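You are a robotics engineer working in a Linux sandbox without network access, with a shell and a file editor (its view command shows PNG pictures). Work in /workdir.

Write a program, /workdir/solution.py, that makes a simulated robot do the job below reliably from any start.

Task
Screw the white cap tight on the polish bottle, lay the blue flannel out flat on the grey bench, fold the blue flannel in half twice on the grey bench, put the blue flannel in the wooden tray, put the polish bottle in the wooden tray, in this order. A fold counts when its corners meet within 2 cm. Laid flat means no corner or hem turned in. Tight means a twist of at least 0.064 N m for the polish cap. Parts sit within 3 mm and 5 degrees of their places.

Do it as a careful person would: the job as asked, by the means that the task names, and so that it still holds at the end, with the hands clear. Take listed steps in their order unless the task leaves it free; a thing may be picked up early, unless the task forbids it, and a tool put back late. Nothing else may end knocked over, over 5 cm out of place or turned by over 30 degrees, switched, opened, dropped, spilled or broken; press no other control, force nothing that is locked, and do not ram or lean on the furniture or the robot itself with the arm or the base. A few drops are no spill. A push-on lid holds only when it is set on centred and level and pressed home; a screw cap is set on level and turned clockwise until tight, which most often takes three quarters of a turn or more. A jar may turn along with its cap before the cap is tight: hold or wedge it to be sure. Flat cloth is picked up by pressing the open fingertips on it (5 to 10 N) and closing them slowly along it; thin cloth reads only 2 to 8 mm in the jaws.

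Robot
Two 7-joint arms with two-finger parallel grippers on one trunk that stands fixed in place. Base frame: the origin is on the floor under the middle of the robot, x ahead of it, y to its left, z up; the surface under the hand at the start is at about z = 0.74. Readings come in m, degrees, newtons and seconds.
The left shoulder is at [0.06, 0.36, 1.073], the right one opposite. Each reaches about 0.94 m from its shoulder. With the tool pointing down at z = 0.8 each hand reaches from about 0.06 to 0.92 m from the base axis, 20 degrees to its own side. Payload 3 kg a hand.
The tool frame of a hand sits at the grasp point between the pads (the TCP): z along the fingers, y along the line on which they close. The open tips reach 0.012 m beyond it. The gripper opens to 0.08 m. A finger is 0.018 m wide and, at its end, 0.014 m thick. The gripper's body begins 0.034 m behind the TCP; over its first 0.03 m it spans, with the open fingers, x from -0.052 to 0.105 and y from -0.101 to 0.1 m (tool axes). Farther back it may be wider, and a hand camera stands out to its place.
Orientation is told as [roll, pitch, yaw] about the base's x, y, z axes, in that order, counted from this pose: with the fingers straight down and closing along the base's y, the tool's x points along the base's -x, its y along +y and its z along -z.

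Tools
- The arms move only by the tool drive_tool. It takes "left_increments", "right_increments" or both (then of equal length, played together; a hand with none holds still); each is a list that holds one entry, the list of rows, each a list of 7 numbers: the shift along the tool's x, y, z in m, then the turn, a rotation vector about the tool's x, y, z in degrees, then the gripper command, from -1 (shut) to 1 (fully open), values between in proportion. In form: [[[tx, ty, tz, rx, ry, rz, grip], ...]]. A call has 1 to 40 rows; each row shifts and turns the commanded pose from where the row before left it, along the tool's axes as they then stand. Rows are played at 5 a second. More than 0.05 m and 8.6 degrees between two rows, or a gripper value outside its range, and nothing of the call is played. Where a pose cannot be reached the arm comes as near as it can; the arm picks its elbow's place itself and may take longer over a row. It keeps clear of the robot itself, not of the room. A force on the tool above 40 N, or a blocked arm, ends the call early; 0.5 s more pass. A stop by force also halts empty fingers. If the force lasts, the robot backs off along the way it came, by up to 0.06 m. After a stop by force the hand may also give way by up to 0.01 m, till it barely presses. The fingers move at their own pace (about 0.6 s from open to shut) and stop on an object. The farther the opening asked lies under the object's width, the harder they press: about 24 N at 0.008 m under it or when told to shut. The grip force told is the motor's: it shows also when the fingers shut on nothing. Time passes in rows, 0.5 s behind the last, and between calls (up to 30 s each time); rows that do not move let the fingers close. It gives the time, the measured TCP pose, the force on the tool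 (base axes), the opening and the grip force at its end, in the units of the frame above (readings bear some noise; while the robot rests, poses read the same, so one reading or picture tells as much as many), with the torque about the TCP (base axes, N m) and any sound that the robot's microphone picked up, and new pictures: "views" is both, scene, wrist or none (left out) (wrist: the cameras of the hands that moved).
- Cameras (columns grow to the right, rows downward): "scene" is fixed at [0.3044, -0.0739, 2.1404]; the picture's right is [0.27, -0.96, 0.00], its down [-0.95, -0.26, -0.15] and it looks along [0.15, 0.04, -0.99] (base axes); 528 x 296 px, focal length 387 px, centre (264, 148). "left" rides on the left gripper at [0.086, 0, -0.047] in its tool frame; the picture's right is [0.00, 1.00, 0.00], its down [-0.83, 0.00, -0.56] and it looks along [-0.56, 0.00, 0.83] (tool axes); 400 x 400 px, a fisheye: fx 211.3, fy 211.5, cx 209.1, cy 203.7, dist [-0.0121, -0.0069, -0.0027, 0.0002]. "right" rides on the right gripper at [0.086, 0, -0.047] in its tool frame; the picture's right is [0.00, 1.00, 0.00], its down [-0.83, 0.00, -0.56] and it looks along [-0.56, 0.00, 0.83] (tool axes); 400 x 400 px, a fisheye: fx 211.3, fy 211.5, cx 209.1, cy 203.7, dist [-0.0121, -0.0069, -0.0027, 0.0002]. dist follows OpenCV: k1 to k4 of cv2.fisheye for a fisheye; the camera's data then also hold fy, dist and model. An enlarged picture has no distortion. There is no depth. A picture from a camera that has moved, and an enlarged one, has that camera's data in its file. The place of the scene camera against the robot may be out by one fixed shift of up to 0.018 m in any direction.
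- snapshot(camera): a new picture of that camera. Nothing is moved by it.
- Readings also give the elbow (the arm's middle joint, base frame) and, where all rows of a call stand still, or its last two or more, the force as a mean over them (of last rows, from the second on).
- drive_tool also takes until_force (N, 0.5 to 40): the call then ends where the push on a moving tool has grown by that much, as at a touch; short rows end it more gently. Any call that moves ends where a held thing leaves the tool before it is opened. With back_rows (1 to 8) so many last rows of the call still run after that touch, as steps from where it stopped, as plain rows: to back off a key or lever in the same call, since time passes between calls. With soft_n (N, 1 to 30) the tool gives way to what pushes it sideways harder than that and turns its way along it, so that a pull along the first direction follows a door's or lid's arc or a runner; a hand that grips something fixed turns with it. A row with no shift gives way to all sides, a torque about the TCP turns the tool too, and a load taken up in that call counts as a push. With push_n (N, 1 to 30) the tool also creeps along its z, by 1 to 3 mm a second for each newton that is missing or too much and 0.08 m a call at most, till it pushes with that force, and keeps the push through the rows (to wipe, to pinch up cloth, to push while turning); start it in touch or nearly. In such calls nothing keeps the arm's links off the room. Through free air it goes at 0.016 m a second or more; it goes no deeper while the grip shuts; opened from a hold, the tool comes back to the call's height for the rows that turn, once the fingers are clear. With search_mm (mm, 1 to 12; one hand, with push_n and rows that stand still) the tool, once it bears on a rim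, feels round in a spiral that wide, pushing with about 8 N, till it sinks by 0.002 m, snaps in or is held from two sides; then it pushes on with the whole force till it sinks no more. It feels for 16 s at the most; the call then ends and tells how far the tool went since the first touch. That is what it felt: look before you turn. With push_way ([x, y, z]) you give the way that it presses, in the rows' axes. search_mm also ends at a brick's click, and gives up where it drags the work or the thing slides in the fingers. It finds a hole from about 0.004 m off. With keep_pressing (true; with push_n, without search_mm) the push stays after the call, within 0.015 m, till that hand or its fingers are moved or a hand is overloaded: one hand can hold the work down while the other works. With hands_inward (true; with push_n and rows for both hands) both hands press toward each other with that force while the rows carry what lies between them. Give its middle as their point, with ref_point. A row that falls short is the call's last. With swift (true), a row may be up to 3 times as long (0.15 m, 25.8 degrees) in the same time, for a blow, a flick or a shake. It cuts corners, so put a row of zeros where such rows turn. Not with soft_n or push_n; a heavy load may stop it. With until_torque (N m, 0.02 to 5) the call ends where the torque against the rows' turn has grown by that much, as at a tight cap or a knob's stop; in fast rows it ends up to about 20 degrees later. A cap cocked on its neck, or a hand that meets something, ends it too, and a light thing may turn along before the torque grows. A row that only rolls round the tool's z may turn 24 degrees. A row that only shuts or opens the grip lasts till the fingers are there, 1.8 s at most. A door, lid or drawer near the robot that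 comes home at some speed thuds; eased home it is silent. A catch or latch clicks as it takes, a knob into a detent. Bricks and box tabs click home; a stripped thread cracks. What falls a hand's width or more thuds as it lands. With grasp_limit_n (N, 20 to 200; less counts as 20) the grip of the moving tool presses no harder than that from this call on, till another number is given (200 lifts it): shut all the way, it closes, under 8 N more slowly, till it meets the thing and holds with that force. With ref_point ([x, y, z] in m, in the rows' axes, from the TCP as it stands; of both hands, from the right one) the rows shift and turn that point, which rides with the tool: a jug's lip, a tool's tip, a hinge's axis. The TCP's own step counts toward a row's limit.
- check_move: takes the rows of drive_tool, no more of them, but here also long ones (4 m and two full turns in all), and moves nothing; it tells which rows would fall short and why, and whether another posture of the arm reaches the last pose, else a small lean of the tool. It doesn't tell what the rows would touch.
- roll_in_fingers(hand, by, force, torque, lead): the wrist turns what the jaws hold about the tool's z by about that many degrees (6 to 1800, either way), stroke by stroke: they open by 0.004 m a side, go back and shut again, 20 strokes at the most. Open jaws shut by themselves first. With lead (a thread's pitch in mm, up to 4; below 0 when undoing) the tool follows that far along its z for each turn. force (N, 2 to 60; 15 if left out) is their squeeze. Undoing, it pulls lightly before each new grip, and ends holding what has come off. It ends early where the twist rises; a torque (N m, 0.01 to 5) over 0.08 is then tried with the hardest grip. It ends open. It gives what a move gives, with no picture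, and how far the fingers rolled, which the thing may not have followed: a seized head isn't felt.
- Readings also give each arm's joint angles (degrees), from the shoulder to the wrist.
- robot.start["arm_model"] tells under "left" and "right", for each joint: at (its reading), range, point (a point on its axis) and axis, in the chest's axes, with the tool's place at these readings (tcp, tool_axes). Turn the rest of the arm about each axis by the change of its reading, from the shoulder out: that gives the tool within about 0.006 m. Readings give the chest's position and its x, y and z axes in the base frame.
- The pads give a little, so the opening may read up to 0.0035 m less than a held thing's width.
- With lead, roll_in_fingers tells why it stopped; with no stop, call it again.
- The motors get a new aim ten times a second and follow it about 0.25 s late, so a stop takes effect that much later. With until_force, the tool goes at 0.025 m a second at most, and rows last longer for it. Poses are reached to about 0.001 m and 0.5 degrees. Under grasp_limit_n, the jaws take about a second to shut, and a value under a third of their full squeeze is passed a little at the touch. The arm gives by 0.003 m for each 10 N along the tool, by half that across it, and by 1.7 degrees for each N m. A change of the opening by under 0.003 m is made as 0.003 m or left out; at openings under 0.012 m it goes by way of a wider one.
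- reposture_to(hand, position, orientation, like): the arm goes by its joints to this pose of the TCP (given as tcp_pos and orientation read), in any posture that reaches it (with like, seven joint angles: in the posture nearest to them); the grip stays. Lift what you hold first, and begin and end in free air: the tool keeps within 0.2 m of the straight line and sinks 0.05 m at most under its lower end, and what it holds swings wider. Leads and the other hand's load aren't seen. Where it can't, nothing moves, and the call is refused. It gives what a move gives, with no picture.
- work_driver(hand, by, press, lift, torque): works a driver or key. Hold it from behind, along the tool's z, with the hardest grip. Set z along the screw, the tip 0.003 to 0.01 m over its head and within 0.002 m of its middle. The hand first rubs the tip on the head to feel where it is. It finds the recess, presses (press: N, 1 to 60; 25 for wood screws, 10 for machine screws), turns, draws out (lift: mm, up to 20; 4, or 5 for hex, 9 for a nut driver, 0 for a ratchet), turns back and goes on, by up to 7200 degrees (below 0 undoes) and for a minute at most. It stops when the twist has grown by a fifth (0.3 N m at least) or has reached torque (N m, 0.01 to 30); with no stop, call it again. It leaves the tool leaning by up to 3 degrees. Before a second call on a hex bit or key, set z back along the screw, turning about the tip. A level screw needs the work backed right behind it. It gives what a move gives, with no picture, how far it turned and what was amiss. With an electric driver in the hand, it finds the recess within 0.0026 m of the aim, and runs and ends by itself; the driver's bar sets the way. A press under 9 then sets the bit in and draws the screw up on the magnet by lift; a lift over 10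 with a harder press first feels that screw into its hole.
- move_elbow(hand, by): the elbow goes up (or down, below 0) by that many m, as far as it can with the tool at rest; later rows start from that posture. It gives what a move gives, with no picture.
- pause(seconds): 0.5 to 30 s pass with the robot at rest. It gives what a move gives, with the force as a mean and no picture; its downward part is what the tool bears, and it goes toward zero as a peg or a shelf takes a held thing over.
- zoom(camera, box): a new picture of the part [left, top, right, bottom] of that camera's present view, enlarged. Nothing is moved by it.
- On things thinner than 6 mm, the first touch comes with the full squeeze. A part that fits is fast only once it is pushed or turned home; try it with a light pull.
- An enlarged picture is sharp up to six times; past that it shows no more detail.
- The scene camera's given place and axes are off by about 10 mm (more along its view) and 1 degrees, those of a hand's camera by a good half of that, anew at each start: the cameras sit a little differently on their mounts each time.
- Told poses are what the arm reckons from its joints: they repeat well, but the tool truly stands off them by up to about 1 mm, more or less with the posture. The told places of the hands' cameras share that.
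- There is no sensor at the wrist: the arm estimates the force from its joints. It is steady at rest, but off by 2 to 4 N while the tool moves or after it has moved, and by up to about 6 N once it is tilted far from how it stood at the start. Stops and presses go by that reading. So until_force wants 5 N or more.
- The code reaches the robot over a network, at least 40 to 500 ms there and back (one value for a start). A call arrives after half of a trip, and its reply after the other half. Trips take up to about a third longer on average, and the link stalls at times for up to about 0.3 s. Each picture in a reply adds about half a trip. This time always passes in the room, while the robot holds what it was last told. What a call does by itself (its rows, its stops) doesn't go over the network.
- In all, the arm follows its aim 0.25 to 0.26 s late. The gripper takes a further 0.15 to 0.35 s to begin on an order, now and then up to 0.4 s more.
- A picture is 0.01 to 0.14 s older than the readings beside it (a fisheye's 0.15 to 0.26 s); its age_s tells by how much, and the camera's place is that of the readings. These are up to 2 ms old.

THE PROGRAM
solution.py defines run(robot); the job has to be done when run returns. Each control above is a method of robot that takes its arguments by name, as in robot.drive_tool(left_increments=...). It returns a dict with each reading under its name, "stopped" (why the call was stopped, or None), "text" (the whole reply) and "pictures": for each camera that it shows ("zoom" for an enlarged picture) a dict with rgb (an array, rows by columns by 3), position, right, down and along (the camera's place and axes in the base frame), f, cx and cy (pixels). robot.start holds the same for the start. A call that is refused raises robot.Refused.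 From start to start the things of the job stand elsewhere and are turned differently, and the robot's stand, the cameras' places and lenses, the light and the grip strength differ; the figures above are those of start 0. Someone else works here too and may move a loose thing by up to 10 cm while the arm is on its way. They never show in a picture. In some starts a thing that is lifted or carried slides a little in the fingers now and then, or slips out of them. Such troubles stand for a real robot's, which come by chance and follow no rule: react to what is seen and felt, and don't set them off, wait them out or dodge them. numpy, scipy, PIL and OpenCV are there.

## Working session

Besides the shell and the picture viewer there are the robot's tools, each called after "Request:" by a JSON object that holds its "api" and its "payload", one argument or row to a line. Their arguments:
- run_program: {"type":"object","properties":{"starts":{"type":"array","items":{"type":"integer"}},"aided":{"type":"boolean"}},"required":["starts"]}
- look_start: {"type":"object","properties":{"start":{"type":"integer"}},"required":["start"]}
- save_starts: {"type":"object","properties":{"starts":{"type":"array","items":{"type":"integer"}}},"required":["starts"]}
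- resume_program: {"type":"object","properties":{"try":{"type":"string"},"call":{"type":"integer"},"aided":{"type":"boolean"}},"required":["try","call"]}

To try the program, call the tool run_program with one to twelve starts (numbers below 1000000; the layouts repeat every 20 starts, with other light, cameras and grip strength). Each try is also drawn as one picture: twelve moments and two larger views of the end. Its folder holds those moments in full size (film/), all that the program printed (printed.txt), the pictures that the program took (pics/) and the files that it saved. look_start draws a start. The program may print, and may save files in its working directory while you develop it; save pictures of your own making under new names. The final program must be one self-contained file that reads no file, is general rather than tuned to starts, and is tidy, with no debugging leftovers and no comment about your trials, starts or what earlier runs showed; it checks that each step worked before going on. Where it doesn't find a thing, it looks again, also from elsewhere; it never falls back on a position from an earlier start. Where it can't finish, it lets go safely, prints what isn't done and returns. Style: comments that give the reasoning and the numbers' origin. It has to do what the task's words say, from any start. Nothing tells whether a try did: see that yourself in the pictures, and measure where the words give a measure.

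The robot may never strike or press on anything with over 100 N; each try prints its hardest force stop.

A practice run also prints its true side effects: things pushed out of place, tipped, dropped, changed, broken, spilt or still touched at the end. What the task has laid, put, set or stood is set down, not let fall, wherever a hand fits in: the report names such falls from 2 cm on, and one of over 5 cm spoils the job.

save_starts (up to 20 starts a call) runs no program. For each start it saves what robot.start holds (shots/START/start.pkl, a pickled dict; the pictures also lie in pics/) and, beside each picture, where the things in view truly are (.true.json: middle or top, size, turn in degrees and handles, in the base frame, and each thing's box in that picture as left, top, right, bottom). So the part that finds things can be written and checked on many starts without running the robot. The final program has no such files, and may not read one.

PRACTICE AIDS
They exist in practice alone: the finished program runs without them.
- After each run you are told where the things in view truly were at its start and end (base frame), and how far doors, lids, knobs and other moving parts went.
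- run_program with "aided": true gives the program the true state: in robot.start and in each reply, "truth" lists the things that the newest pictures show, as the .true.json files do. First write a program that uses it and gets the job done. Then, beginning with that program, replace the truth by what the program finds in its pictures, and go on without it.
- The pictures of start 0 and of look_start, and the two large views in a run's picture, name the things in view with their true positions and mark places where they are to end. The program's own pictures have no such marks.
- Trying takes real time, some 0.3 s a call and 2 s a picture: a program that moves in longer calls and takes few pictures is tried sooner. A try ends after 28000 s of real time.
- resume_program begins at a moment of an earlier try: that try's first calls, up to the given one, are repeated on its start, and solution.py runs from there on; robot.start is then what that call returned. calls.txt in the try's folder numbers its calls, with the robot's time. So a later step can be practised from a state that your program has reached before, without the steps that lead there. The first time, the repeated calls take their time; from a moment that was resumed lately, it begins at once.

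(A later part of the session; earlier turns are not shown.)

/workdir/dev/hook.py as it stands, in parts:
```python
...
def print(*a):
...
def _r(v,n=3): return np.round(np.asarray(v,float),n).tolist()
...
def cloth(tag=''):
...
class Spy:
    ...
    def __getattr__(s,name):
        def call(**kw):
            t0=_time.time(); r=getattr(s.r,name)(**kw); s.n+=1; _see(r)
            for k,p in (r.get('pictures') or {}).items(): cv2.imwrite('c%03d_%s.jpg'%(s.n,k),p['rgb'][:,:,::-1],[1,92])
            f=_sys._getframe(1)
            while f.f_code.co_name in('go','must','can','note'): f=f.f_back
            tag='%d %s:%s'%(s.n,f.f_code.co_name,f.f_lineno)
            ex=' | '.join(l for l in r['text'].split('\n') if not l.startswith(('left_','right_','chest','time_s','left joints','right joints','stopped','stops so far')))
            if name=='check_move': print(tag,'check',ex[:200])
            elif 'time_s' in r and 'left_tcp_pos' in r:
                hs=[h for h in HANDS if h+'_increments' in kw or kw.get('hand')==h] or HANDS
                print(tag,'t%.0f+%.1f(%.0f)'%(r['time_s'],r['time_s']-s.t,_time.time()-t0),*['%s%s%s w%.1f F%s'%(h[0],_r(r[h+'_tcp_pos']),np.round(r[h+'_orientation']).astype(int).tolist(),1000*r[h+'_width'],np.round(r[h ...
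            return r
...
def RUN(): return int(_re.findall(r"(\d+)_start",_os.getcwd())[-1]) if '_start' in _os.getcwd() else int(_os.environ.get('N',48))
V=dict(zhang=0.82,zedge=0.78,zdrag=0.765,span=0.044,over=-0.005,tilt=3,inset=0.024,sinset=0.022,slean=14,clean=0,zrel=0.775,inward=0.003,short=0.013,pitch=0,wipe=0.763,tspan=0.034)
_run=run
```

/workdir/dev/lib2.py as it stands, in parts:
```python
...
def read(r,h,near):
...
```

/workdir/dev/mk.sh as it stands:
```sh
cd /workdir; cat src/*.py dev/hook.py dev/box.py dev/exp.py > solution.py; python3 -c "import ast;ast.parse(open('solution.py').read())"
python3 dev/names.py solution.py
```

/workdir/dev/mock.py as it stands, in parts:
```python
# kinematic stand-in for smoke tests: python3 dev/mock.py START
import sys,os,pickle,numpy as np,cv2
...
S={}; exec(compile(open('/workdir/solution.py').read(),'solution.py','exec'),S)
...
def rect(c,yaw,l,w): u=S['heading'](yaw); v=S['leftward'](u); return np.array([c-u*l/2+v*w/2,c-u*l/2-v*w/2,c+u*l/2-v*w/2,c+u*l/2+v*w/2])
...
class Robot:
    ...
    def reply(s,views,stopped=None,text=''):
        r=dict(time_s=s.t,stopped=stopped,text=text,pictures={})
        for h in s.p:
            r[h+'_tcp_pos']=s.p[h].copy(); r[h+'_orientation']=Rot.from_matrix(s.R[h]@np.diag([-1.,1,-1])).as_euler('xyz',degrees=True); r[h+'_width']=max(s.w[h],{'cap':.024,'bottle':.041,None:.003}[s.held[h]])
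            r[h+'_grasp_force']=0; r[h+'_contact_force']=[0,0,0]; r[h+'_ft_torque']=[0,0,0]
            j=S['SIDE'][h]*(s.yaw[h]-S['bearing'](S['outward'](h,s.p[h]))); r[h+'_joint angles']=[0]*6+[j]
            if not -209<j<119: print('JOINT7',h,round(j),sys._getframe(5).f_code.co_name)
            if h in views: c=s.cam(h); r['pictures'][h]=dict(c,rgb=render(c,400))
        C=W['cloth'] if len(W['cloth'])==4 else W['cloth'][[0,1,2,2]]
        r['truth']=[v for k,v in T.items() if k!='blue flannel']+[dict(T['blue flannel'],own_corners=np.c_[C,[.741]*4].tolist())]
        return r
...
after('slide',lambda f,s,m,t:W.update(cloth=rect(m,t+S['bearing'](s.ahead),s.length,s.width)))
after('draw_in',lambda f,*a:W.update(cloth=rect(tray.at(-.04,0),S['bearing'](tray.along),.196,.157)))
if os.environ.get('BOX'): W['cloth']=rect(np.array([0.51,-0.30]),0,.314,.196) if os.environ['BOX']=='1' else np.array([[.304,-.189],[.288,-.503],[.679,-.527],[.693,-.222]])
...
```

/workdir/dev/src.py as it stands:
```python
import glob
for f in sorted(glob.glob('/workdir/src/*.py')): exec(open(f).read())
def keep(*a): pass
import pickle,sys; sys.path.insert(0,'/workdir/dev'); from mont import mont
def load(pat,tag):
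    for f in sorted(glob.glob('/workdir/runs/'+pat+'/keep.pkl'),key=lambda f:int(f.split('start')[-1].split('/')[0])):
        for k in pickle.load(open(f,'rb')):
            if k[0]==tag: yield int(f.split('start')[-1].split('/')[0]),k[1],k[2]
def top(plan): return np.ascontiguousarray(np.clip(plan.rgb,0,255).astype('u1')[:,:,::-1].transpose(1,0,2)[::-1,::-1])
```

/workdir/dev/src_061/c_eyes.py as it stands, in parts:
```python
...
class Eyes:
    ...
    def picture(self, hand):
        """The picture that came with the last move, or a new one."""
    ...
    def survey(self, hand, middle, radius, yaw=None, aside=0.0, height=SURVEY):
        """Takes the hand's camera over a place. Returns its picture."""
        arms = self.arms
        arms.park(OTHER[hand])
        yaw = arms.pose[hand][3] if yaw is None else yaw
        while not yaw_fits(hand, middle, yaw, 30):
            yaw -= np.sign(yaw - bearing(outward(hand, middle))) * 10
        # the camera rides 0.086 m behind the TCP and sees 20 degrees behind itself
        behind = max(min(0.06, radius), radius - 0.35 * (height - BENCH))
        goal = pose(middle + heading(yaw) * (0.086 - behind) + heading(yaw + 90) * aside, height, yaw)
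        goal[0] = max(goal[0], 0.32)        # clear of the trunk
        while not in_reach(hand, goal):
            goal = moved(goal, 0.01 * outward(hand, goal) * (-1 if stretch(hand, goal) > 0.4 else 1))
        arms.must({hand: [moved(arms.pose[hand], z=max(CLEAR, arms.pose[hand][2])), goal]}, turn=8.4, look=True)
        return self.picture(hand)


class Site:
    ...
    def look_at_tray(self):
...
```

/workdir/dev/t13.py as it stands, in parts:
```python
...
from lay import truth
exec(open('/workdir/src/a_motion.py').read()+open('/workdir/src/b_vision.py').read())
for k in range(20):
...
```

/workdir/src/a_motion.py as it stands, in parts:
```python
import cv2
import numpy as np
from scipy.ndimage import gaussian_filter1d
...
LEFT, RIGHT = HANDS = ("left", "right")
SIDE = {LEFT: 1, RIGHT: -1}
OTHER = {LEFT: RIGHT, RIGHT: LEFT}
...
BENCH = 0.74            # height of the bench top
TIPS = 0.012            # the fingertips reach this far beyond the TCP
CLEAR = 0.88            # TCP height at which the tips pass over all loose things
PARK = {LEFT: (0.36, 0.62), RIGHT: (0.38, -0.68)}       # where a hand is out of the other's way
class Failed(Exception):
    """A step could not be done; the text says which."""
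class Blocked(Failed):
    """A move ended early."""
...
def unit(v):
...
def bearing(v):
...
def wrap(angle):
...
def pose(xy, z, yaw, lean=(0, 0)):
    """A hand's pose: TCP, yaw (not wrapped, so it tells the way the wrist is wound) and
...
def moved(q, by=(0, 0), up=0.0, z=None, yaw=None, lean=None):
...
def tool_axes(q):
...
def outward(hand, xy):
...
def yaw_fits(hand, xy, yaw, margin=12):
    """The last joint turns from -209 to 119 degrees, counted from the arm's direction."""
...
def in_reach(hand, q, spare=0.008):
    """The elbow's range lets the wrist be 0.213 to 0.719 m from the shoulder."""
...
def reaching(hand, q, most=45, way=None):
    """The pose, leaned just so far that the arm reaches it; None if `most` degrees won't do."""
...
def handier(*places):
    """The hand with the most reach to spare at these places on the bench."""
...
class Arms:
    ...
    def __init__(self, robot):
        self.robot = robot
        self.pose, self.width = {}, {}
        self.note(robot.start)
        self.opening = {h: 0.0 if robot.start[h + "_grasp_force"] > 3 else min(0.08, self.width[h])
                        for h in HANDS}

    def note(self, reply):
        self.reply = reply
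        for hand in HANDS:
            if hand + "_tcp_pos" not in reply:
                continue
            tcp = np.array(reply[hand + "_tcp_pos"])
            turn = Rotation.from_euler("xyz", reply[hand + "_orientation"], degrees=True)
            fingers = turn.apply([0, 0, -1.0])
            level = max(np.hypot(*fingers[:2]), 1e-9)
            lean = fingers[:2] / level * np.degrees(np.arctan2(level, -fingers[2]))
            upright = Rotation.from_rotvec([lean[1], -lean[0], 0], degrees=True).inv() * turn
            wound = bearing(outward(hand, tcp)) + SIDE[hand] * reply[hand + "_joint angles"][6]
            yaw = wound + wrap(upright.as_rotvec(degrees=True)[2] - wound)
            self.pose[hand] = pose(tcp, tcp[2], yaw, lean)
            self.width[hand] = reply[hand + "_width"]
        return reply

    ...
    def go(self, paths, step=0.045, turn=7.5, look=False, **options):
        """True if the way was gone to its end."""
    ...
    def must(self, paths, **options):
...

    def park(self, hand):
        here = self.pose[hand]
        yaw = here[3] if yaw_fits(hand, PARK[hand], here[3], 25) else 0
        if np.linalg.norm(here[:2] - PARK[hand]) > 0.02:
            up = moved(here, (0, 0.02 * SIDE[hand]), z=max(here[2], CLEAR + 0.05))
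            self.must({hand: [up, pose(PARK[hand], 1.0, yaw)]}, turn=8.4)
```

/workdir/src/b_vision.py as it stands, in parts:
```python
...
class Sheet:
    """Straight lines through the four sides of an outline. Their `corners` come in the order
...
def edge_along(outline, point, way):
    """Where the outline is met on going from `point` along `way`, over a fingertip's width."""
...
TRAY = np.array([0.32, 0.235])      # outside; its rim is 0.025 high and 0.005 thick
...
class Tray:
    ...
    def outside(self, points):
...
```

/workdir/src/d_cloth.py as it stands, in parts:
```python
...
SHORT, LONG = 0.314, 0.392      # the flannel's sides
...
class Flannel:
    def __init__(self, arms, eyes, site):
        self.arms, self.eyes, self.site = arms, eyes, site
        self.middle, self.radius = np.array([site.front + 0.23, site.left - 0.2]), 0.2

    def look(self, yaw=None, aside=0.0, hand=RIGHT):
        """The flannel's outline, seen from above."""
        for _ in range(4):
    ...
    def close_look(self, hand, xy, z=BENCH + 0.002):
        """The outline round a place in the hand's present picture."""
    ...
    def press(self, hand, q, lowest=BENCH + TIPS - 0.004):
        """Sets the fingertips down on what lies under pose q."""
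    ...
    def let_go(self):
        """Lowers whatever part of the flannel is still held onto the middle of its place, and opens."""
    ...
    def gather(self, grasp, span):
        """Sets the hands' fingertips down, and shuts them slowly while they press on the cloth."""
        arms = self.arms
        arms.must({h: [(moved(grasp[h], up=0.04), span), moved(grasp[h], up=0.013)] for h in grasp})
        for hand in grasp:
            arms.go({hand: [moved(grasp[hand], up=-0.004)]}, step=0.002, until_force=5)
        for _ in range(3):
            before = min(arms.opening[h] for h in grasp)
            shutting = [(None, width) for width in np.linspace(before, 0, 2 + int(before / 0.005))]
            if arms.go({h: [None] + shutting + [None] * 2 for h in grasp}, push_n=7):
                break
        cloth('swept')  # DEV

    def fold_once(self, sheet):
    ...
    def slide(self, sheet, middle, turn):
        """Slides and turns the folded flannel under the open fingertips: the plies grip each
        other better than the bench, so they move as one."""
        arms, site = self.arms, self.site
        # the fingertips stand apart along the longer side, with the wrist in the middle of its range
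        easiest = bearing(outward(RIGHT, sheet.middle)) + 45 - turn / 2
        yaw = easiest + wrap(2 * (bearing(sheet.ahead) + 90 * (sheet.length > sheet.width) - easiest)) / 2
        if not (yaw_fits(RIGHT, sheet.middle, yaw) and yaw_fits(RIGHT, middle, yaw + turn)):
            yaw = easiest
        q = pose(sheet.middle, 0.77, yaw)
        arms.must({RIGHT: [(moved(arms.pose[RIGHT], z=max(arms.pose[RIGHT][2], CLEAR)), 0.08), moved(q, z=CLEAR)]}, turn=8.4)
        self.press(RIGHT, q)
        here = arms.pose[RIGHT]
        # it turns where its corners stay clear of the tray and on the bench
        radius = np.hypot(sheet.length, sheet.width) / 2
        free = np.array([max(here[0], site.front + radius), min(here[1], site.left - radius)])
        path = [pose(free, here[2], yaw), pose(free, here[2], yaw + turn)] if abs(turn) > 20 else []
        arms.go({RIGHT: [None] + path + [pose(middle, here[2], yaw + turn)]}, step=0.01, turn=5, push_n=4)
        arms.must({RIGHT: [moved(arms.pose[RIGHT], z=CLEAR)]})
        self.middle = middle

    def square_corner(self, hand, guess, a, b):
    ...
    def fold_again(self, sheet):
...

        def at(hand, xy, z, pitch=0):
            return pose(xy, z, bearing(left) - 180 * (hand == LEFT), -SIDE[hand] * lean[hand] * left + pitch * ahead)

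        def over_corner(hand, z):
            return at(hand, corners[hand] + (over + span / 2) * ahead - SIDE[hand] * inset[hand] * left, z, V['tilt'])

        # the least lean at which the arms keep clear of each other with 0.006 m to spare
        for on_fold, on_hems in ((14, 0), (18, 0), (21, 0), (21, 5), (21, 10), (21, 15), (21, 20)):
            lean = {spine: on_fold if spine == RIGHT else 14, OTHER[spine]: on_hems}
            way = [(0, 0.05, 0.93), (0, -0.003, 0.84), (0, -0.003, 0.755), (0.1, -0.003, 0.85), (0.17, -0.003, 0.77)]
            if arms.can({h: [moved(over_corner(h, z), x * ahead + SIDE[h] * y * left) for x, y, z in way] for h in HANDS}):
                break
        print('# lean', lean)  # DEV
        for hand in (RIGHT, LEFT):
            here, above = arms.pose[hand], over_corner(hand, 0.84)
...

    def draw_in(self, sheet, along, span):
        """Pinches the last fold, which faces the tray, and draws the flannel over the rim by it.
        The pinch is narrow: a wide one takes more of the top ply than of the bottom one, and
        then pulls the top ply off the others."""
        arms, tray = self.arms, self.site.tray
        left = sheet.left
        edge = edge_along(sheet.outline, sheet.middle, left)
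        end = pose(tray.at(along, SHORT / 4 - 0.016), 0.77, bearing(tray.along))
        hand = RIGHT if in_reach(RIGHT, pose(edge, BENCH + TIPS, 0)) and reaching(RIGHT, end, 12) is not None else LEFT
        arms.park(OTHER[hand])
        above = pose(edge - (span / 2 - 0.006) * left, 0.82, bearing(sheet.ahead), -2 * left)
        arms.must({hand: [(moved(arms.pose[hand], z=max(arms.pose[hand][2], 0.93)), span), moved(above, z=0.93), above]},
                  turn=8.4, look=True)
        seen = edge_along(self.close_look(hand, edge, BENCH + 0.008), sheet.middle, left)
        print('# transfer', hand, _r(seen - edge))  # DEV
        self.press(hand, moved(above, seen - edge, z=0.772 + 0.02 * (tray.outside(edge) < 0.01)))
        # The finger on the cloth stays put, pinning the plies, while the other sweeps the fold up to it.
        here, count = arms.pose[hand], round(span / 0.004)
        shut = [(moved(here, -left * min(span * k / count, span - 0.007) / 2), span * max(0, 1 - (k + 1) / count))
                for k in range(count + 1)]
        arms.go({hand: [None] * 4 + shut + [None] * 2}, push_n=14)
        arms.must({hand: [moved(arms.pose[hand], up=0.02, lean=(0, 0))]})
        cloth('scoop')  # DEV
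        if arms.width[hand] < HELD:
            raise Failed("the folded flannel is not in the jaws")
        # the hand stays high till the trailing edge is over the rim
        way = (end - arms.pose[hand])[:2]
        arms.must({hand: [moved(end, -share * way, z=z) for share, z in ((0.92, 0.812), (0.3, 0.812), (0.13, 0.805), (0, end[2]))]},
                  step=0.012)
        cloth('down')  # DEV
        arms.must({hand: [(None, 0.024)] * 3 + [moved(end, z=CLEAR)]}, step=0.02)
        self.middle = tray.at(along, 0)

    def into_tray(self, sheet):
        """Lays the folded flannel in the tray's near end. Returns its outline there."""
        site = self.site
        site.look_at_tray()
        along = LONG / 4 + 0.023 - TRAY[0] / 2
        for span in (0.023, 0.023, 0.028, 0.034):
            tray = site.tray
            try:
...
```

```bash
cd /workdir; for s in 980 982 983 985 986 987 989 991; do echo == $s; grep -B1 -E "trouble a pose|FAILED a pose" runs/076_start$s/log.txt | grep -v "^--" | grep -v "^#" | cut -c1-330 | head -7; done; grep -n "" runs/076_start982/calls.txt | sed -n '1,3p'; ls runs/076_start982 | head -5; ls runs/076_start982 | tail -8
```

```text
== 980
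145 carry:1022 t385+2.5(17) l[0.409, -0.23, 0.834][0, 0, -88] w4.2 F[2, 1, -1] r[0.425, -0.375, 0.842][0, -14, 92] w6.6 F[0, -1, 0]  left hand out of reach, approached as far as the arm can: row 8 (row 8: the arm would meet the other arm; short by 0.011 m and 0.0 degrees)
202 park:206 t499+1.7(4) l[0.52, -0.237, 0.761][0, 0, -56] w7.4 F[1, 1, 2]  left hand out of reach, approached as far as the arm can: row 1 (row 1: the arm would meet the other arm; short by 0.043 m and 0.0 degrees)
204 park:206 t502+1.0(4) l[0.52, -0.235, 0.782][0, 0, -56] w39.7 F[1, 1, -2]  left hand out of reach, approached as far as the arm can: row 1 (row 1: the arm would meet the other arm; short by 0.027 m and 0.0 degrees)
FAILED a pose was out of reach
== 982
170 fold_again:1120 t442+5.5(7) l[0.386, -0.101, 0.848][3, 0, -89] w43.7 F[0, 1, 2]  left hand out of reach, approached as far as the arm can: row 19 (row 19: the arm would meet the other arm; short by 0.011 m and 0.0 degrees)
177 fold_again:1120 t462+5.2(8) l[0.386, -0.102, 0.845][3, 0, -89] w43.7 F[0, 1, 2]  left hand out of reach, approached as far as the arm can: row 19 (row 19: the arm would meet the other arm; short by 0.007 m and 0.0 degrees)
184 fold_again:1120 t481+5.2(8) l[0.386, -0.103, 0.843][3, 0, -89] w43.7 F[0, 1, 1]  left hand out of reach, approached as far as the arm can: row 19 (row 19: the arm would meet the other arm; short by 0.007 m and 0.0 degrees)
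253 fold_again:1120 t671+6.0(9) l[0.391, -0.1, 0.843][3, 0, -90] w43.7 F[1, 1, 2]  left hand out of reach, approached as far as the arm can: row 19 (row 19: the arm would meet the other arm; short by 0.005 m and 0.0 degrees)
260 fold_again:1120 t690+5.0(8) l[0.389, -0.099, 0.845][3, 0, -90] w43.7 F[0, 0, 2]  left hand out of reach, approached as far as the arm can: row 19 (row 19: the arm would meet the other arm; short by 0.006 m and 0.0 degrees)
268 gather:1030 t716+3.0(5) l[0.392, -0.103, 0.828][3, 0, -90] w43.7 F[0, 1, 2] r[0.393, -0.254, 0.817][-3, -14, 90] w44.1 F[1, 1, 1]  left hand out of reach, approached as far as the arm can: row 1 (row 1: the arm would meet the other arm; short by 0.013 m and 0.0 degrees)
337 fold_again:1120 t914+5.4(9) l[0.387, -0.098, 0.846][3, 0, -90] w44.4 F[-1, 1, -1]  left hand out of reach, approached as far as the arm can: row 19 (row 19: the arm would meet the other arm; short by 0.007 m and 0.0 degrees)
== 983
145 fold_again:1120 t377+5.2(6) l[0.432, -0.076, 0.854][3, 0, -89] w44.5 F[0, 1, -1]  left hand out of reach, approached as far as the arm can: row 18 (row 18: the arm would meet the other arm; short by 0.019 m and 0.0 degrees)
153 gather:1030 t401+3.2(3) l[0.435, -0.088, 0.83][3, 0, -89] w44.5 F[-1, 2, 0] r[0.442, -0.239, 0.816][-3, -14, 92] w43.9 F[1, 1, 0]  left hand out of reach, approached as far as the arm can: row 1 (row 1: the arm would meet the other arm; short by 0.014 m and 0.0 degrees)
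== 985
188 draw_in:1239 t532+3.2(18) r[0.587, 0.066, 0.812][0, 0, 0] w1.8 F[-2, 0, 0]  right hand out of reach, approached as far as the arm can: row 11 (row 11: joint 1, 2 at its end (1 is at the shoulder); short by 0.011 m and 0.0 degrees)
195 slide:1077 t556+5.4(6) r[0.464, -0.2, 0.899][0, 0, 106] w79.8 F[0, -1, 0]  right hand out of reach, approached as far as the arm can: row 15 (row 15: the arm would meet the other arm; short by 0.025 m and 5.0 degrees)
197 park:206 t559+1.2(1) r[0.463, -0.203, 0.9][0, 0, 106] w39.9 F[-1, 0, 0]  right hand out of reach, approached as far as the arm can: row 1 (row 1: the arm would meet the other arm; short by 0.035 m and 0.0 degrees)
FAILED a pose was out of reach
== 986
317 hang_and_lay:880 t747+1.9(12) r[0.625, -0.278, 0.799][-22, 15, -115] w4.4 F[2, 0, 1]  right hand out of reach, approached as far as the arm can: row 5 (row 5: joint 2, 7 at its end (1 is at the shoulder); short by 0.002 m and 3.0 degrees)
== 987
203 draw_in:1239 t509+4.4(28) r[0.692, -0.002, 0.811][0, 0, 11] w2.0 F[-1, 0, 0]  right hand out of reach, approached as far as the arm can: row 19 (row 19: joint 1, 2 at its end (1 is at the shoulder); short by 0.005 m and 0.0 degrees)
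223 draw_in:1239 t568+5.7(32) r[0.672, 0.015, 0.808][0, 0, 10] w2.0 F[0, -1, 0]  right hand out of reach, approached as far as the arm can: row 24 (row 24: joint 1, 2 at its end (1 is at the shoulder); short by 0.009 m and 0.0 degrees)
243 draw_in:1239 t623+4.8(28) r[0.67, 0.016, 0.809][0, 0, 11] w4.0 F[0, -2, 0]  right hand out of reach, approached as far as the arm can: row 21 (row 21: joint 1, 2 at its end (1 is at the shoulder); short by 0.012 m and 0.0 degrees)
== 989
153 gather:1030 t380+2.8(3) l[0.391, -0.158, 0.83][3, 0, -89] w44.1 F[2, -2, 0] r[0.398, -0.309, 0.817][-3, -18, 91] w43.7 F[-1, -2, -1]  left hand out of reach, approached as far as the arm can: row 1 (row 1: the arm would meet the other arm; short by 0.014 m and 0.0 degrees)
== 991
187 pinch:773 t420+1.5(1) r[0.78, -0.128, 0.829][1, 0, -141] w33.8 F[0, 0, -1]  right hand out of reach, approached as far as the arm can: row 2 (row 2: joint 3, 7 at its end (1 is at the shoulder); short by 0.01 m and 3.0 degrees)
1:1 2.3 s drive_tool
2:2 4.5 s drive_tool
3:3 7.3 s drive_tool
c001_left.jpg
c001_right.jpg
c002_left.jpg
c002_right.jpg
c003_left.jpg
calls.txt
film
film.png
keep.pkl
log.txt
pics
printed.txt
solution.py
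```

```bash
cd /workdir; cp -r src dev/src_076; cp dev/exp.py dev/exp078.py; cp dev/exp_full.py dev/exp.py
python3 - <<'EOF'
import re
def sub(f,a,b):
    s=open(f).read(); assert s.count(a)==1,(f,a,s.count(a)); open(f,'w').write(s.replace(a,b))
A='src/a_motion.py'; C='src/c_eyes.py'; D='src/d_cloth.py'
sub(A,"self.pose, self.width = {}, {}","self.pose, self.width, self.joints = {}, {}, {}")
sub(A,'''            wound = bearing(outward(hand, tcp)) + SIDE[hand] * reply[hand + "_joint angles"][6]
''','''            self.joints[hand] = reply[hand + "_joint angles"]
            wound = bearing(outward(hand, tcp)) + SIDE[hand] * self.joints[hand][6]
''')
s=open(A).read(); i=s.index("    def park(self, hand):")
s=s[:i]+'''    def unwind(self, hand):
        """The arm can wind joint 1 up against joint 3 till it loses reach; this takes that back."""
        here, joints = self.pose[hand], self.joints[hand]
        if abs(joints[2]) > 55:
            turn = Rotation.from_matrix(tool_axes(here) @ np.diag([-1.0, 1.0, -1.0]))
            like = [-SIDE[hand] * bearing(outward(hand, here)), 0, 0, joints[3], 0, 70, joints[6]]
            with suppress(self.robot.Refused):
                self.note(self.robot.reposture_to(hand=hand, position=here[:3].tolist(), like=like,
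                                                  orientation=turn.as_euler("xyz", degrees=True).tolist()))

    def part(self):
        """Arms that have come too close to each other may only move apart."""
        away = unit((self.pose[LEFT] - self.pose[RIGHT])[:2])
        for way in (away, np.array([0, 1.0])):
            self.go({h: [moved(self.pose[h], 0.025 * SIDE[h] * way, up=0.01)] for h in HANDS}, step=0.012)

    def park(self, hand):
        for _ in range(4):
            here = self.pose[hand]
            if np.linalg.norm(here[:2] - PARK[hand]) < 0.02:
                return
            yaw = here[3] if yaw_fits(hand, PARK[hand], here[3], 25) else 0
            up = moved(here, (0, 0.02 * SIDE[hand]), z=max(here[2], CLEAR + 0.05))
            if self.go({hand: [up, pose(PARK[hand], 1.0, yaw)]}, turn=8.4):
                self.unwind(hand)
                return
            self.part()
        raise Blocked("an arm cannot get out of the way")
'''
s=s.replace("import cv2\n","from contextlib import suppress\n\nimport cv2\n",1)
open(A,'w').write(s)
sub(C,'''        arms.must({hand: [moved(arms.pose[hand], z=max(CLEAR, arms.pose[hand][2])), goal]}, turn=8.4, look=True)
        return self.picture(hand)''','''        for _ in range(3):
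            there = arms.go({hand: [moved(arms.pose[hand], z=max(CLEAR, arms.pose[hand][2])), goal]}, turn=8.4, look=True)
            if arms.pose[hand][2] > CLEAR + 0.04:
                arms.unwind(hand)
            if there:
                return self.picture(hand)
        raise Blocked("the camera cannot be taken there")''')
# fold 2
sub(D,"for on_fold, on_hems in ((14, 0), (18, 0), (21, 0), (21, 5), (21, 10), (21, 15), (21, 20)):\n            lean = {spine: on_fold if spine == RIGHT else 14, OTHER[spine]: on_hems}",
 "for on_hems in range(self.cramped, 22, 3):\n            lean = {spine: 21 if spine == RIGHT else 14, OTHER[spine]: on_hems}")
sub(D,"        print('# lean', lean)  # DEV\n","        self.cramped = min(21, on_hems + 6)     # should it have to be done again\n        print('# lean', lean)  # DEV\n")
sub(D,'''        self.middle, self.radius = np.array([site.front + 0.23, site.left - 0.2]), 0.2
''','''        self.middle, self.radius = np.array([site.front + 0.23, site.left - 0.2]), 0.2
        self.crease = 0.0       # the bearing of the first fold, as seen from the flannel's middle
        self.cramped = 0        # the least lean for the second fold's free hand
''')
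sub(D,'''        q = pose(sheet.middle, 0.77, yaw)
        arms.must({RIGHT: [(moved(arms''','''        q = pose(sheet.middle, 0.77, yaw)
        arms.park(LEFT)
        arms.must({RIGHT: [(moved(arms''')
sub(D,'''        arms.must({RIGHT: [moved(arms.pose[RIGHT], z=CLEAR)]})
        self.middle = middle
''','''        self.middle, self.crease = arms.pose[RIGHT][:2], self.crease + arms.pose[RIGHT][3] - here[3]
        arms.must({RIGHT: [moved(arms.pose[RIGHT], z=CLEAR)]})
''')
s=open(D).read(); i=s.index("    def draw_in(self")
s=s[:i]+'''    def draw_in(self, sheet, along, span):
        """Scoops up the first fold, which faces the tray and wraps all four plies, and draws the
        flannel over the rim by it."""
        arms, tray = self.arms, self.site.tray
        left, held = sheet.left, span - 0.005
        edge = edge_along(sheet.outline, sheet.middle, left)
        # 0.011 m past the middle, so that the trailing corners do not stay on the rim
        end = pose(tray.at(along, LONG / 4 - held + 0.011), 0.776, bearing(tray.along))
        above = pose(edge - (held - span / 2) * left, 0.82, bearing(sheet.ahead), -5 * left)
        hand = RIGHT if in_reach(RIGHT, moved(above, z=BENCH + TIPS)) and reaching(RIGHT, end, 8) is not None else LEFT
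        arms.park(OTHER[hand])
        arms.must({hand: [(moved(arms.pose[hand], z=max(arms.pose[hand][2], 0.93)), span), moved(above, z=0.93), above]},
                  turn=8.4, look=True)
        seen = edge_along(self.close_look(hand, edge, BENCH + 0.005), sheet.middle, left)
        print('# transfer', hand, _r(seen - edge))  # DEV
        self.press(hand, moved(above, seen - edge, z=0.77 + 0.02 * (tray.outside(edge) < 0.01)))
        self.shut([hand], 8)
        arms.must({hand: [moved(arms.pose[hand], up=0.02, lean=(0, 0))]})
        cloth('scoop')  # DEV
        if arms.width[hand] < 0.006:        # four plies read over 0.007
            arms.must({hand: [moved(arms.pose[hand], up=-0.015)] + [(None, span)] * 3})
            raise Failed("not all plies are in the jaws")
        # the hand stays high till the trailing edge is over the rim
        arms.must({hand: [moved(arms.pose[hand], 0.02 * left, z=0.82), moved(end, -0.015 * tray.across, z=0.82),
                          moved(end, -0.006 * tray.across, z=0.805), end]}, step=0.012)
        cloth('down')  # DEV
        arms.must({hand: [(None, 0.02)] * 3 + [moved(end, z=CLEAR)]}, step=0.015)
        self.middle = tray.at(along, 0)

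    def into_tray(self, sheet):
        """Lays the folded flannel across the tray's near end. Returns its outline there."""
        site = self.site
        site.look_at_tray()
        along = SHORT / 4 + 0.025 - TRAY[0] / 2
        for span in (0.048, 0.054, 0.06, 0.06):
            tray = site.tray
            try:
                if tray.outside(sheet.outline).min() > 0:
                    beside = tray.at(along, -TRAY[1] / 2 - 0.05 - LONG / 4)
                    self.crease += wrap(4 * (bearing(sheet.ahead) - self.crease)) / 4
                    turn = wrap(bearing(tray.across) - self.crease)
                    if abs(turn) > 5 or np.linalg.norm(sheet.middle - beside) > 0.015:
                        self.slide(sheet, beside, turn)
                        sheet = Sheet(self.look())
                cloth('slid')  # DEV
                self.draw_in(sheet, along, span)
            except Failed as trouble:
                print('# trouble', trouble)  # DEV
                self.let_go()
            site.look_at_tray()
            sheet = Sheet(self.look(hand=handier(self.middle)))
            cloth('tray')  # DEV
            print('# outside', site.tray.outside(sheet.outline).max(), _r([sheet.length, sheet.width, sheet.dent]), _r(sheet.gaps))  # DEV
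            if site.tray.outside(sheet.outline).max() < 0:
                return sheet.outline
        raise Failed("the flannel does not lie in the tray")
'''
open(D,'w').write(s)
sub(D,'''        for _ in range(3):
            before = min(arms.opening[h] for h in grasp)
            shutting = [(None, width) for width in np.linspace(before, 0, 2 + int(before / 0.005))]
            if arms.go({h: [None] + shutting + [None] * 2 for h in grasp}, push_n=7):
                break
        cloth('swept')  # DEV
''','''        self.shut(grasp, 7)
        cloth('swept')  # DEV

    def shut(self, hands, push):
        """Cloth that gives way between the tips can end such a call early, so it is taken up again."""
        arms = self.arms
        for _ in range(3):
            before = min(arms.opening[h] for h in hands)
            shutting = [(None, width) for width in np.linspace(before, 0, 2 + int(before / 0.005))]
            if arms.go({h: [None] + shutting + [None] * 2 for h in hands}, push_n=push):
                break
''')
sub('dev/hook.py',"inward=0.003,short=0.013","inward=-0.001,short=0.009")
sub('dev/hook.py',"'%s%s%s w%.1f F%s'%(h[0],","'%s%s%s w%.1f F%s q%s'%(h[0],")
sub('dev/hook.py',"np.round(r[h+'_contact_force']).astype(int).tolist())","np.round(r[h+'_contact_force']).astype(int).tolist(),np.round(r[h+'_joint angles']).astype(int).tolist())")
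sub('dev/mock.py',"rect(tray.at(-.04,0),S['bearing'](tray.along),.196,.157)","rect(tray.at(-.056,0),S['bearing'](tray.along),.157,.196)")
EOF
grep -n "opening\[hand\] = (rows" -B12 -A4 src/a_motion.py | head -40; grep -n "w%\| w\[" dev/*.py | head
```

```text
183-            # still rows let the arm settle, as the picture is up to 0.26 s older than the readings
184-            rows = {h: r + [[0.0] * 6 + r[-1][6:]] * 3 for h, r in rows.items()}
185-        count = len(next(iter(rows.values())))
186-        for first in range(0, count, 40):
187-            part = {h + "_increments": [r[first:first + 40]] for h, r in rows.items()}
188-            if look and first + 40 >= count:
189-                part["views"] = "wrist"
190-            try:
191-                reply = self.note(self.robot.drive_tool(**part, **options))
192-            except self.robot.Refused as refusal:
193-                raise Blocked(f"a move was refused: {refusal}")
194-            for hand in paths:
195:                self.opening[hand] = (rows[hand][first:first + 40][-1][6] + 1) * 0.04
196-            if reply["stopped"] or "out of reach" in reply["text"]:
197-                return False
198-        return True
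199-
dev/hook.py:32:                print(tag,'t%.0f+%.1f(%.0f)'%(r['time_s'],r['time_s']-s.t,_time.time()-t0),*['%s%s%s w%.1f F%s q%s'%(h[0],_r(r[h+'_tcp_pos']),np.round(r[h+'_orientation']).astype(int).tolist(),1000*r[h+'_width'],np.round(r[h+'_contact_force']).astype(int).tolist(),np.round(r[h+'_joint angles']).astype(int).tolist()) for h in hs],(r['stopped'] or '')[:110],ex[:220]); s.t=r['time_s']
dev/lib1.py:50:        print(tag,'t',r['time_s'],'sim %.1f real %.0f'%(r['time_s']-t0,time.time()-t),*['%s %s err%s w%.4f F%s'%(h[0],np.round(cur[h][0],3).tolist(),np.round(1000*(s.pose(h)[0]-cur[h][0])).astype(int).tolist(),r[h+'_width'],r[h+'_contact_force']) for h in paths],(r['stopped'] or '')[:90],ex[:150])
dev/lib2.py:70:        print(tag,'t',r['time_s'],'sim %.1f real %.0f'%(r['time_s']-t0,time.time()-t),*['%s %s %s err%s w%.4f F%s'%(h[0],np.round(seq[h][-1][:3],3).tolist(),np.round(seq[h][-1][3:]).astype(int).tolist(),np.round(1000*(s.q[h]-seq[h][-1])[:3]).astype(int).tolist(),r[h+'_width'],r[h+'_contact_force']) for h in paths],(r['stopped'] or '')[:70],ex[:200])
dev/t25.py:10:    print(s,name,'z%.3f'%q[2],'yaw%d'%q[3],np.round(1000*e,1), 'pos-err', np.round(1000*pic['error'][:3],1))
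```

```bash
cd /workdir; python3 - <<'EOF'
def sub(f,a,b):
    s=open(f).read(); assert s.count(a)==1,(f,a,s.count(a)); open(f,'w').write(s.replace(a,b))
sub('src/d_cloth.py','''            before = min(arms.opening[h] for h in hands)
            shutting = [(None, width) for width in np.linspace(before, 0, 2 + int(before / 0.005))]
            if arms.go({h: [None] + shutting + [None] * 2 for h in hands}, push_n=push):
''','''            shares = np.linspace(1, 0, 2 + int(max(arms.width[h] for h in hands) / 0.005))
            if arms.go({h: [None] + [(None, k * arms.width[h]) for k in shares] + [None] * 2 for h in hands}, push_n=push):
''')
EOF
sh dev/mk.sh; for s in 0 2 12 13; do python3 dev/mock.py $s FAILED Not '# trouble' '# lean' '# transfer'; done; cat dev/lk.py; cat /tmp/ds.py; ls runs | cut -d_ -f1 | uniq -c | awk '$1>2'
```

```text
0 t=428
# lean {'right': 21, 'left': 0}
# transfer right [-0.0, -0.0]
# trouble not all plies are in the jaws
# transfer right [-0.0, -0.001]
# trouble not all plies are in the jaws
# transfer right [-0.0, -0.001]
# trouble not all plies are in the jaws
# transfer right [-0.0, -0.001]
# trouble not all plies are in the jaws
FAILED the flannel does not lie in the tray
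Not done: put the flannel in the tray; put the bottle in the tray
2 t=491
# lean {'right': 21, 'left': 0}
# transfer right [-0.0, -0.0]
# trouble not all plies are in the jaws
# transfer right [-0.0, -0.0]
# trouble not all plies are in the jaws
# transfer right [-0.0, -0.0]
# trouble not all plies are in the jaws
# transfer right [-0.0, -0.001]
# trouble not all plies are in the jaws
FAILED the flannel does not lie in the tray
Not done: put the flannel in the tray; put the bottle in the tray
12 t=492
# lean {'left': 14, 'right': 0}
# transfer right [0.0, -0.001]
# trouble not all plies are in the jaws
# transfer right [0.0, -0.001]
# trouble not all plies are in the jaws
# transfer right [0.0, -0.001]
# trouble not all plies are in the jaws
# transfer right [0.0, -0.001]
# trouble not all plies are in the jaws
FAILED the flannel does not lie in the tray
Not done: put the flannel in the tray; put the bottle in the tray
13 t=450
# lean {'right': 21, 'left': 0}
# transfer right [0.0, -0.0]
# trouble not all plies are in the jaws
# transfer right [0.0, -0.0]
# trouble not all plies are in the jaws
# transfer right [0.0, -0.0]
# trouble not all plies are in the jaws
# transfer right [0.0, -0.0]
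# trouble not all plies are in the jaws
FAILED the flannel does not lie in the tray
Not done: put the flannel in the tray; put the bottle in the tray
# montage of the 'look' plans before the flannel is flat: python3 dev/lk.py PATTERN [cols] [size]
exec(open('/workdir/dev/src.py').read())
ims=[];L=[];size=int(sys.argv[3]) if len(sys.argv)>3 else 300
for pat in sys.argv[1].split(','):
  done=set()
  for s,(rgb,origin,outline),T in load(pat,'look'):
    f=T.get('blue flannel')
    if s in done or outline is None: continue
    if f and f['lies_open']>0.975: done.add(s)
    im=np.ascontiguousarray(rgb[:,:,::-1]); c=(outline.max(0)+outline.min(0))/2; o=c-0.27
    im=cv2.warpAffine(im,np.c_[np.eye(2),(origin-o)*1000],(540,540)); im=np.clip(im*1.3,0,255).astype('u1')
    im=np.ascontiguousarray(im.transpose(1,0,2)[::-1,::-1]); px=lambda p:(int(540-(p[1]-o[1])*1000),int(540-(p[0]-o[0])*1000))
    if f:
        for i,p in enumerate(f['own_corners']): cv2.circle(im,px(p),9,(0,0,255),2); cv2.putText(im,str(i),tuple(np.add(px(p),(8,-8)).tolist()),0,0.7,(0,0,255),2)
    for h in holds_on(outline,SHOULDER[LEFT][:2]): cv2.circle(im,px(h.tip),4,(0,255,0) if h.flaw<BLUNT else (0,255,255),-1)
    F=Flannel.__new__(Flannel); a,b=F.choose_pair(outline,[]); cv2.arrowedLine(im,px(a.tip),px(b.tip),(255,255,255),1,tipLength=0.04)
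    ims.append(cv2.resize(im,(size,size),interpolation=cv2.INTER_AREA)); L.append('%d %.2f'%(s,f['lies_open'] if f else 0))
mont(ims,'/workdir/dev/m.png',int(sys.argv[2]) if len(sys.argv)>2 else 5,1,L)
exec(open('/workdir/dev/src.py').read())
D=[];seen=set()
for f in sorted(glob.glob('/workdir/runs/*/keep.pkl')):
    try: K=pickle.load(open(f,'rb'))
    except Exception as e: continue
    flat=False
    for k in K:
        if k[0]!='look' or k[1][2] is None: continue
        t=k[2].get('blue flannel')
        if not t or flat: continue
        rgb,origin,outline=k[1]; C=np.array(t['own_corners'])
        d=np.linalg.norm(C[:,None]-C[None],axis=-1)
        if t['lies_open']>0.975: flat=True
        key=(tuple(np.round(C[:,:2].ravel(),3)),f.split('start')[-1])
        if key in seen: continue
        seen.add(key); D.append((f.split('/')[-2],rgb,origin,outline,C,t['lies_open']))
pickle.dump(D,open('/tmp/looks.pkl','wb')); print(len(D),sum(d[5]<0.36 for d in D),sum(0.36<=d[5]<0.9 for d in D))
import collections; print(collections.Counter(d[0][:3] for d in D))
     10 011
      6 012
      6 013
      6 015
      6 020
      3 021
      6 022
      6 023
      3 024
      6 025
     12 026
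     12 027
     12 028
     12 029
     12 030
     12 031
     12 032
     12 033
     12 034
     12 040
     12 060
     12 061
     12 076
```

```bash
cd /workdir; for d in runs/06[01]* runs/076*; do echo -n "$(basename $d): "; awk '/^apart/{printf "%.3f ",$2} /bring_near/{if(!b){printf "B "};b=1} /^S look/{b=0} /^# mount/{printf "| "} /# trouble the flannel is not in both/{printf "slip "} /FAILED/{printf "%s",$0}' $d/log.txt; echo; done
```

```text
060_start960: 0.267 | FAILED the bottle could not be moved
060_start961: B 0.260 | FAILED a pose was out of reach
060_start962: B 0.252 | FAILED a fold of the flannel has not come out even
060_start963: 0.265 | FAILED a pose was out of reach
060_start965: FAILED the cap is not screwed on
060_start966: FAILED the cap is not screwed on
060_start968: FAILED the cap is not screwed on
060_start969: 0.268 | FAILED a pose was out of reach
060_start971: 0.251 0.330 slip 0.367 B FAILED the flannel is not laid flat
060_start972: FAILED the cap is not screwed on
060_start973: 0.215 0.271 B 0.267 | FAILED the bottle could not be moved
060_start976: FAILED the cap is not screwed on
061_start840: 
061_start841: 
061_start842: 
061_start843: 
061_start845: 
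061_start846: 
061_start848: 
061_start850: 
061_start851: FAILED the cap is not screwed on
061_start852: FAILED the cap is not screwed on
061_start856: 
061_start859: 
076_start980: 0.260 | B FAILED a pose was out of reach
076_start981: B 0.259 | 
076_start982: B 0.257 | 0.266 | 0.268 | FAILED the flannel's folds do not come out even
076_start983: 0.260 | 
076_start984: 0.258 | 
076_start985: 0.250 | FAILED a pose was out of reach
076_start986: slip 0.316 0.327 B 0.366 B 0.367 B 0.233 B 0.283 0.207 FAILED the flannel is not laid flat
076_start987: B 0.256 | FAILED the flannel does not lie in the tray
076_start988: 0.261 | 
076_start989: 0.262 | 
076_start990: B 0.247 | 
076_start991: 0.246 0.251 0.290 0.255 slip 0.289 B 0.294 B 0.315 B 0.312 0.366 0.307 B FAILED the flannel is not laid flat
```

```bash
cd /workdir; sed -i "s/'bottle':.041,None:.003}/'bottle':.041,None:.007}/" dev/mock.py; for s in 0 12 16; do python3 dev/mock.py $s FAILED Not '# trouble' '# lean' '# transfer'; done;  python3 dev/lk.py 076_start986,076_start991 6 280
```

```text
0 t=400
# lean {'right': 21, 'left': 0}
# transfer right [-0.0, -0.0]
12 t=423
# lean {'left': 14, 'right': 0}
# transfer right [0.0, -0.001]
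16 t=429
FAILED the flannel is not laid flat
Not done: lay the flannel flat; fold the flannel twice; put the flannel in the tray; put the bottle in the tray
```

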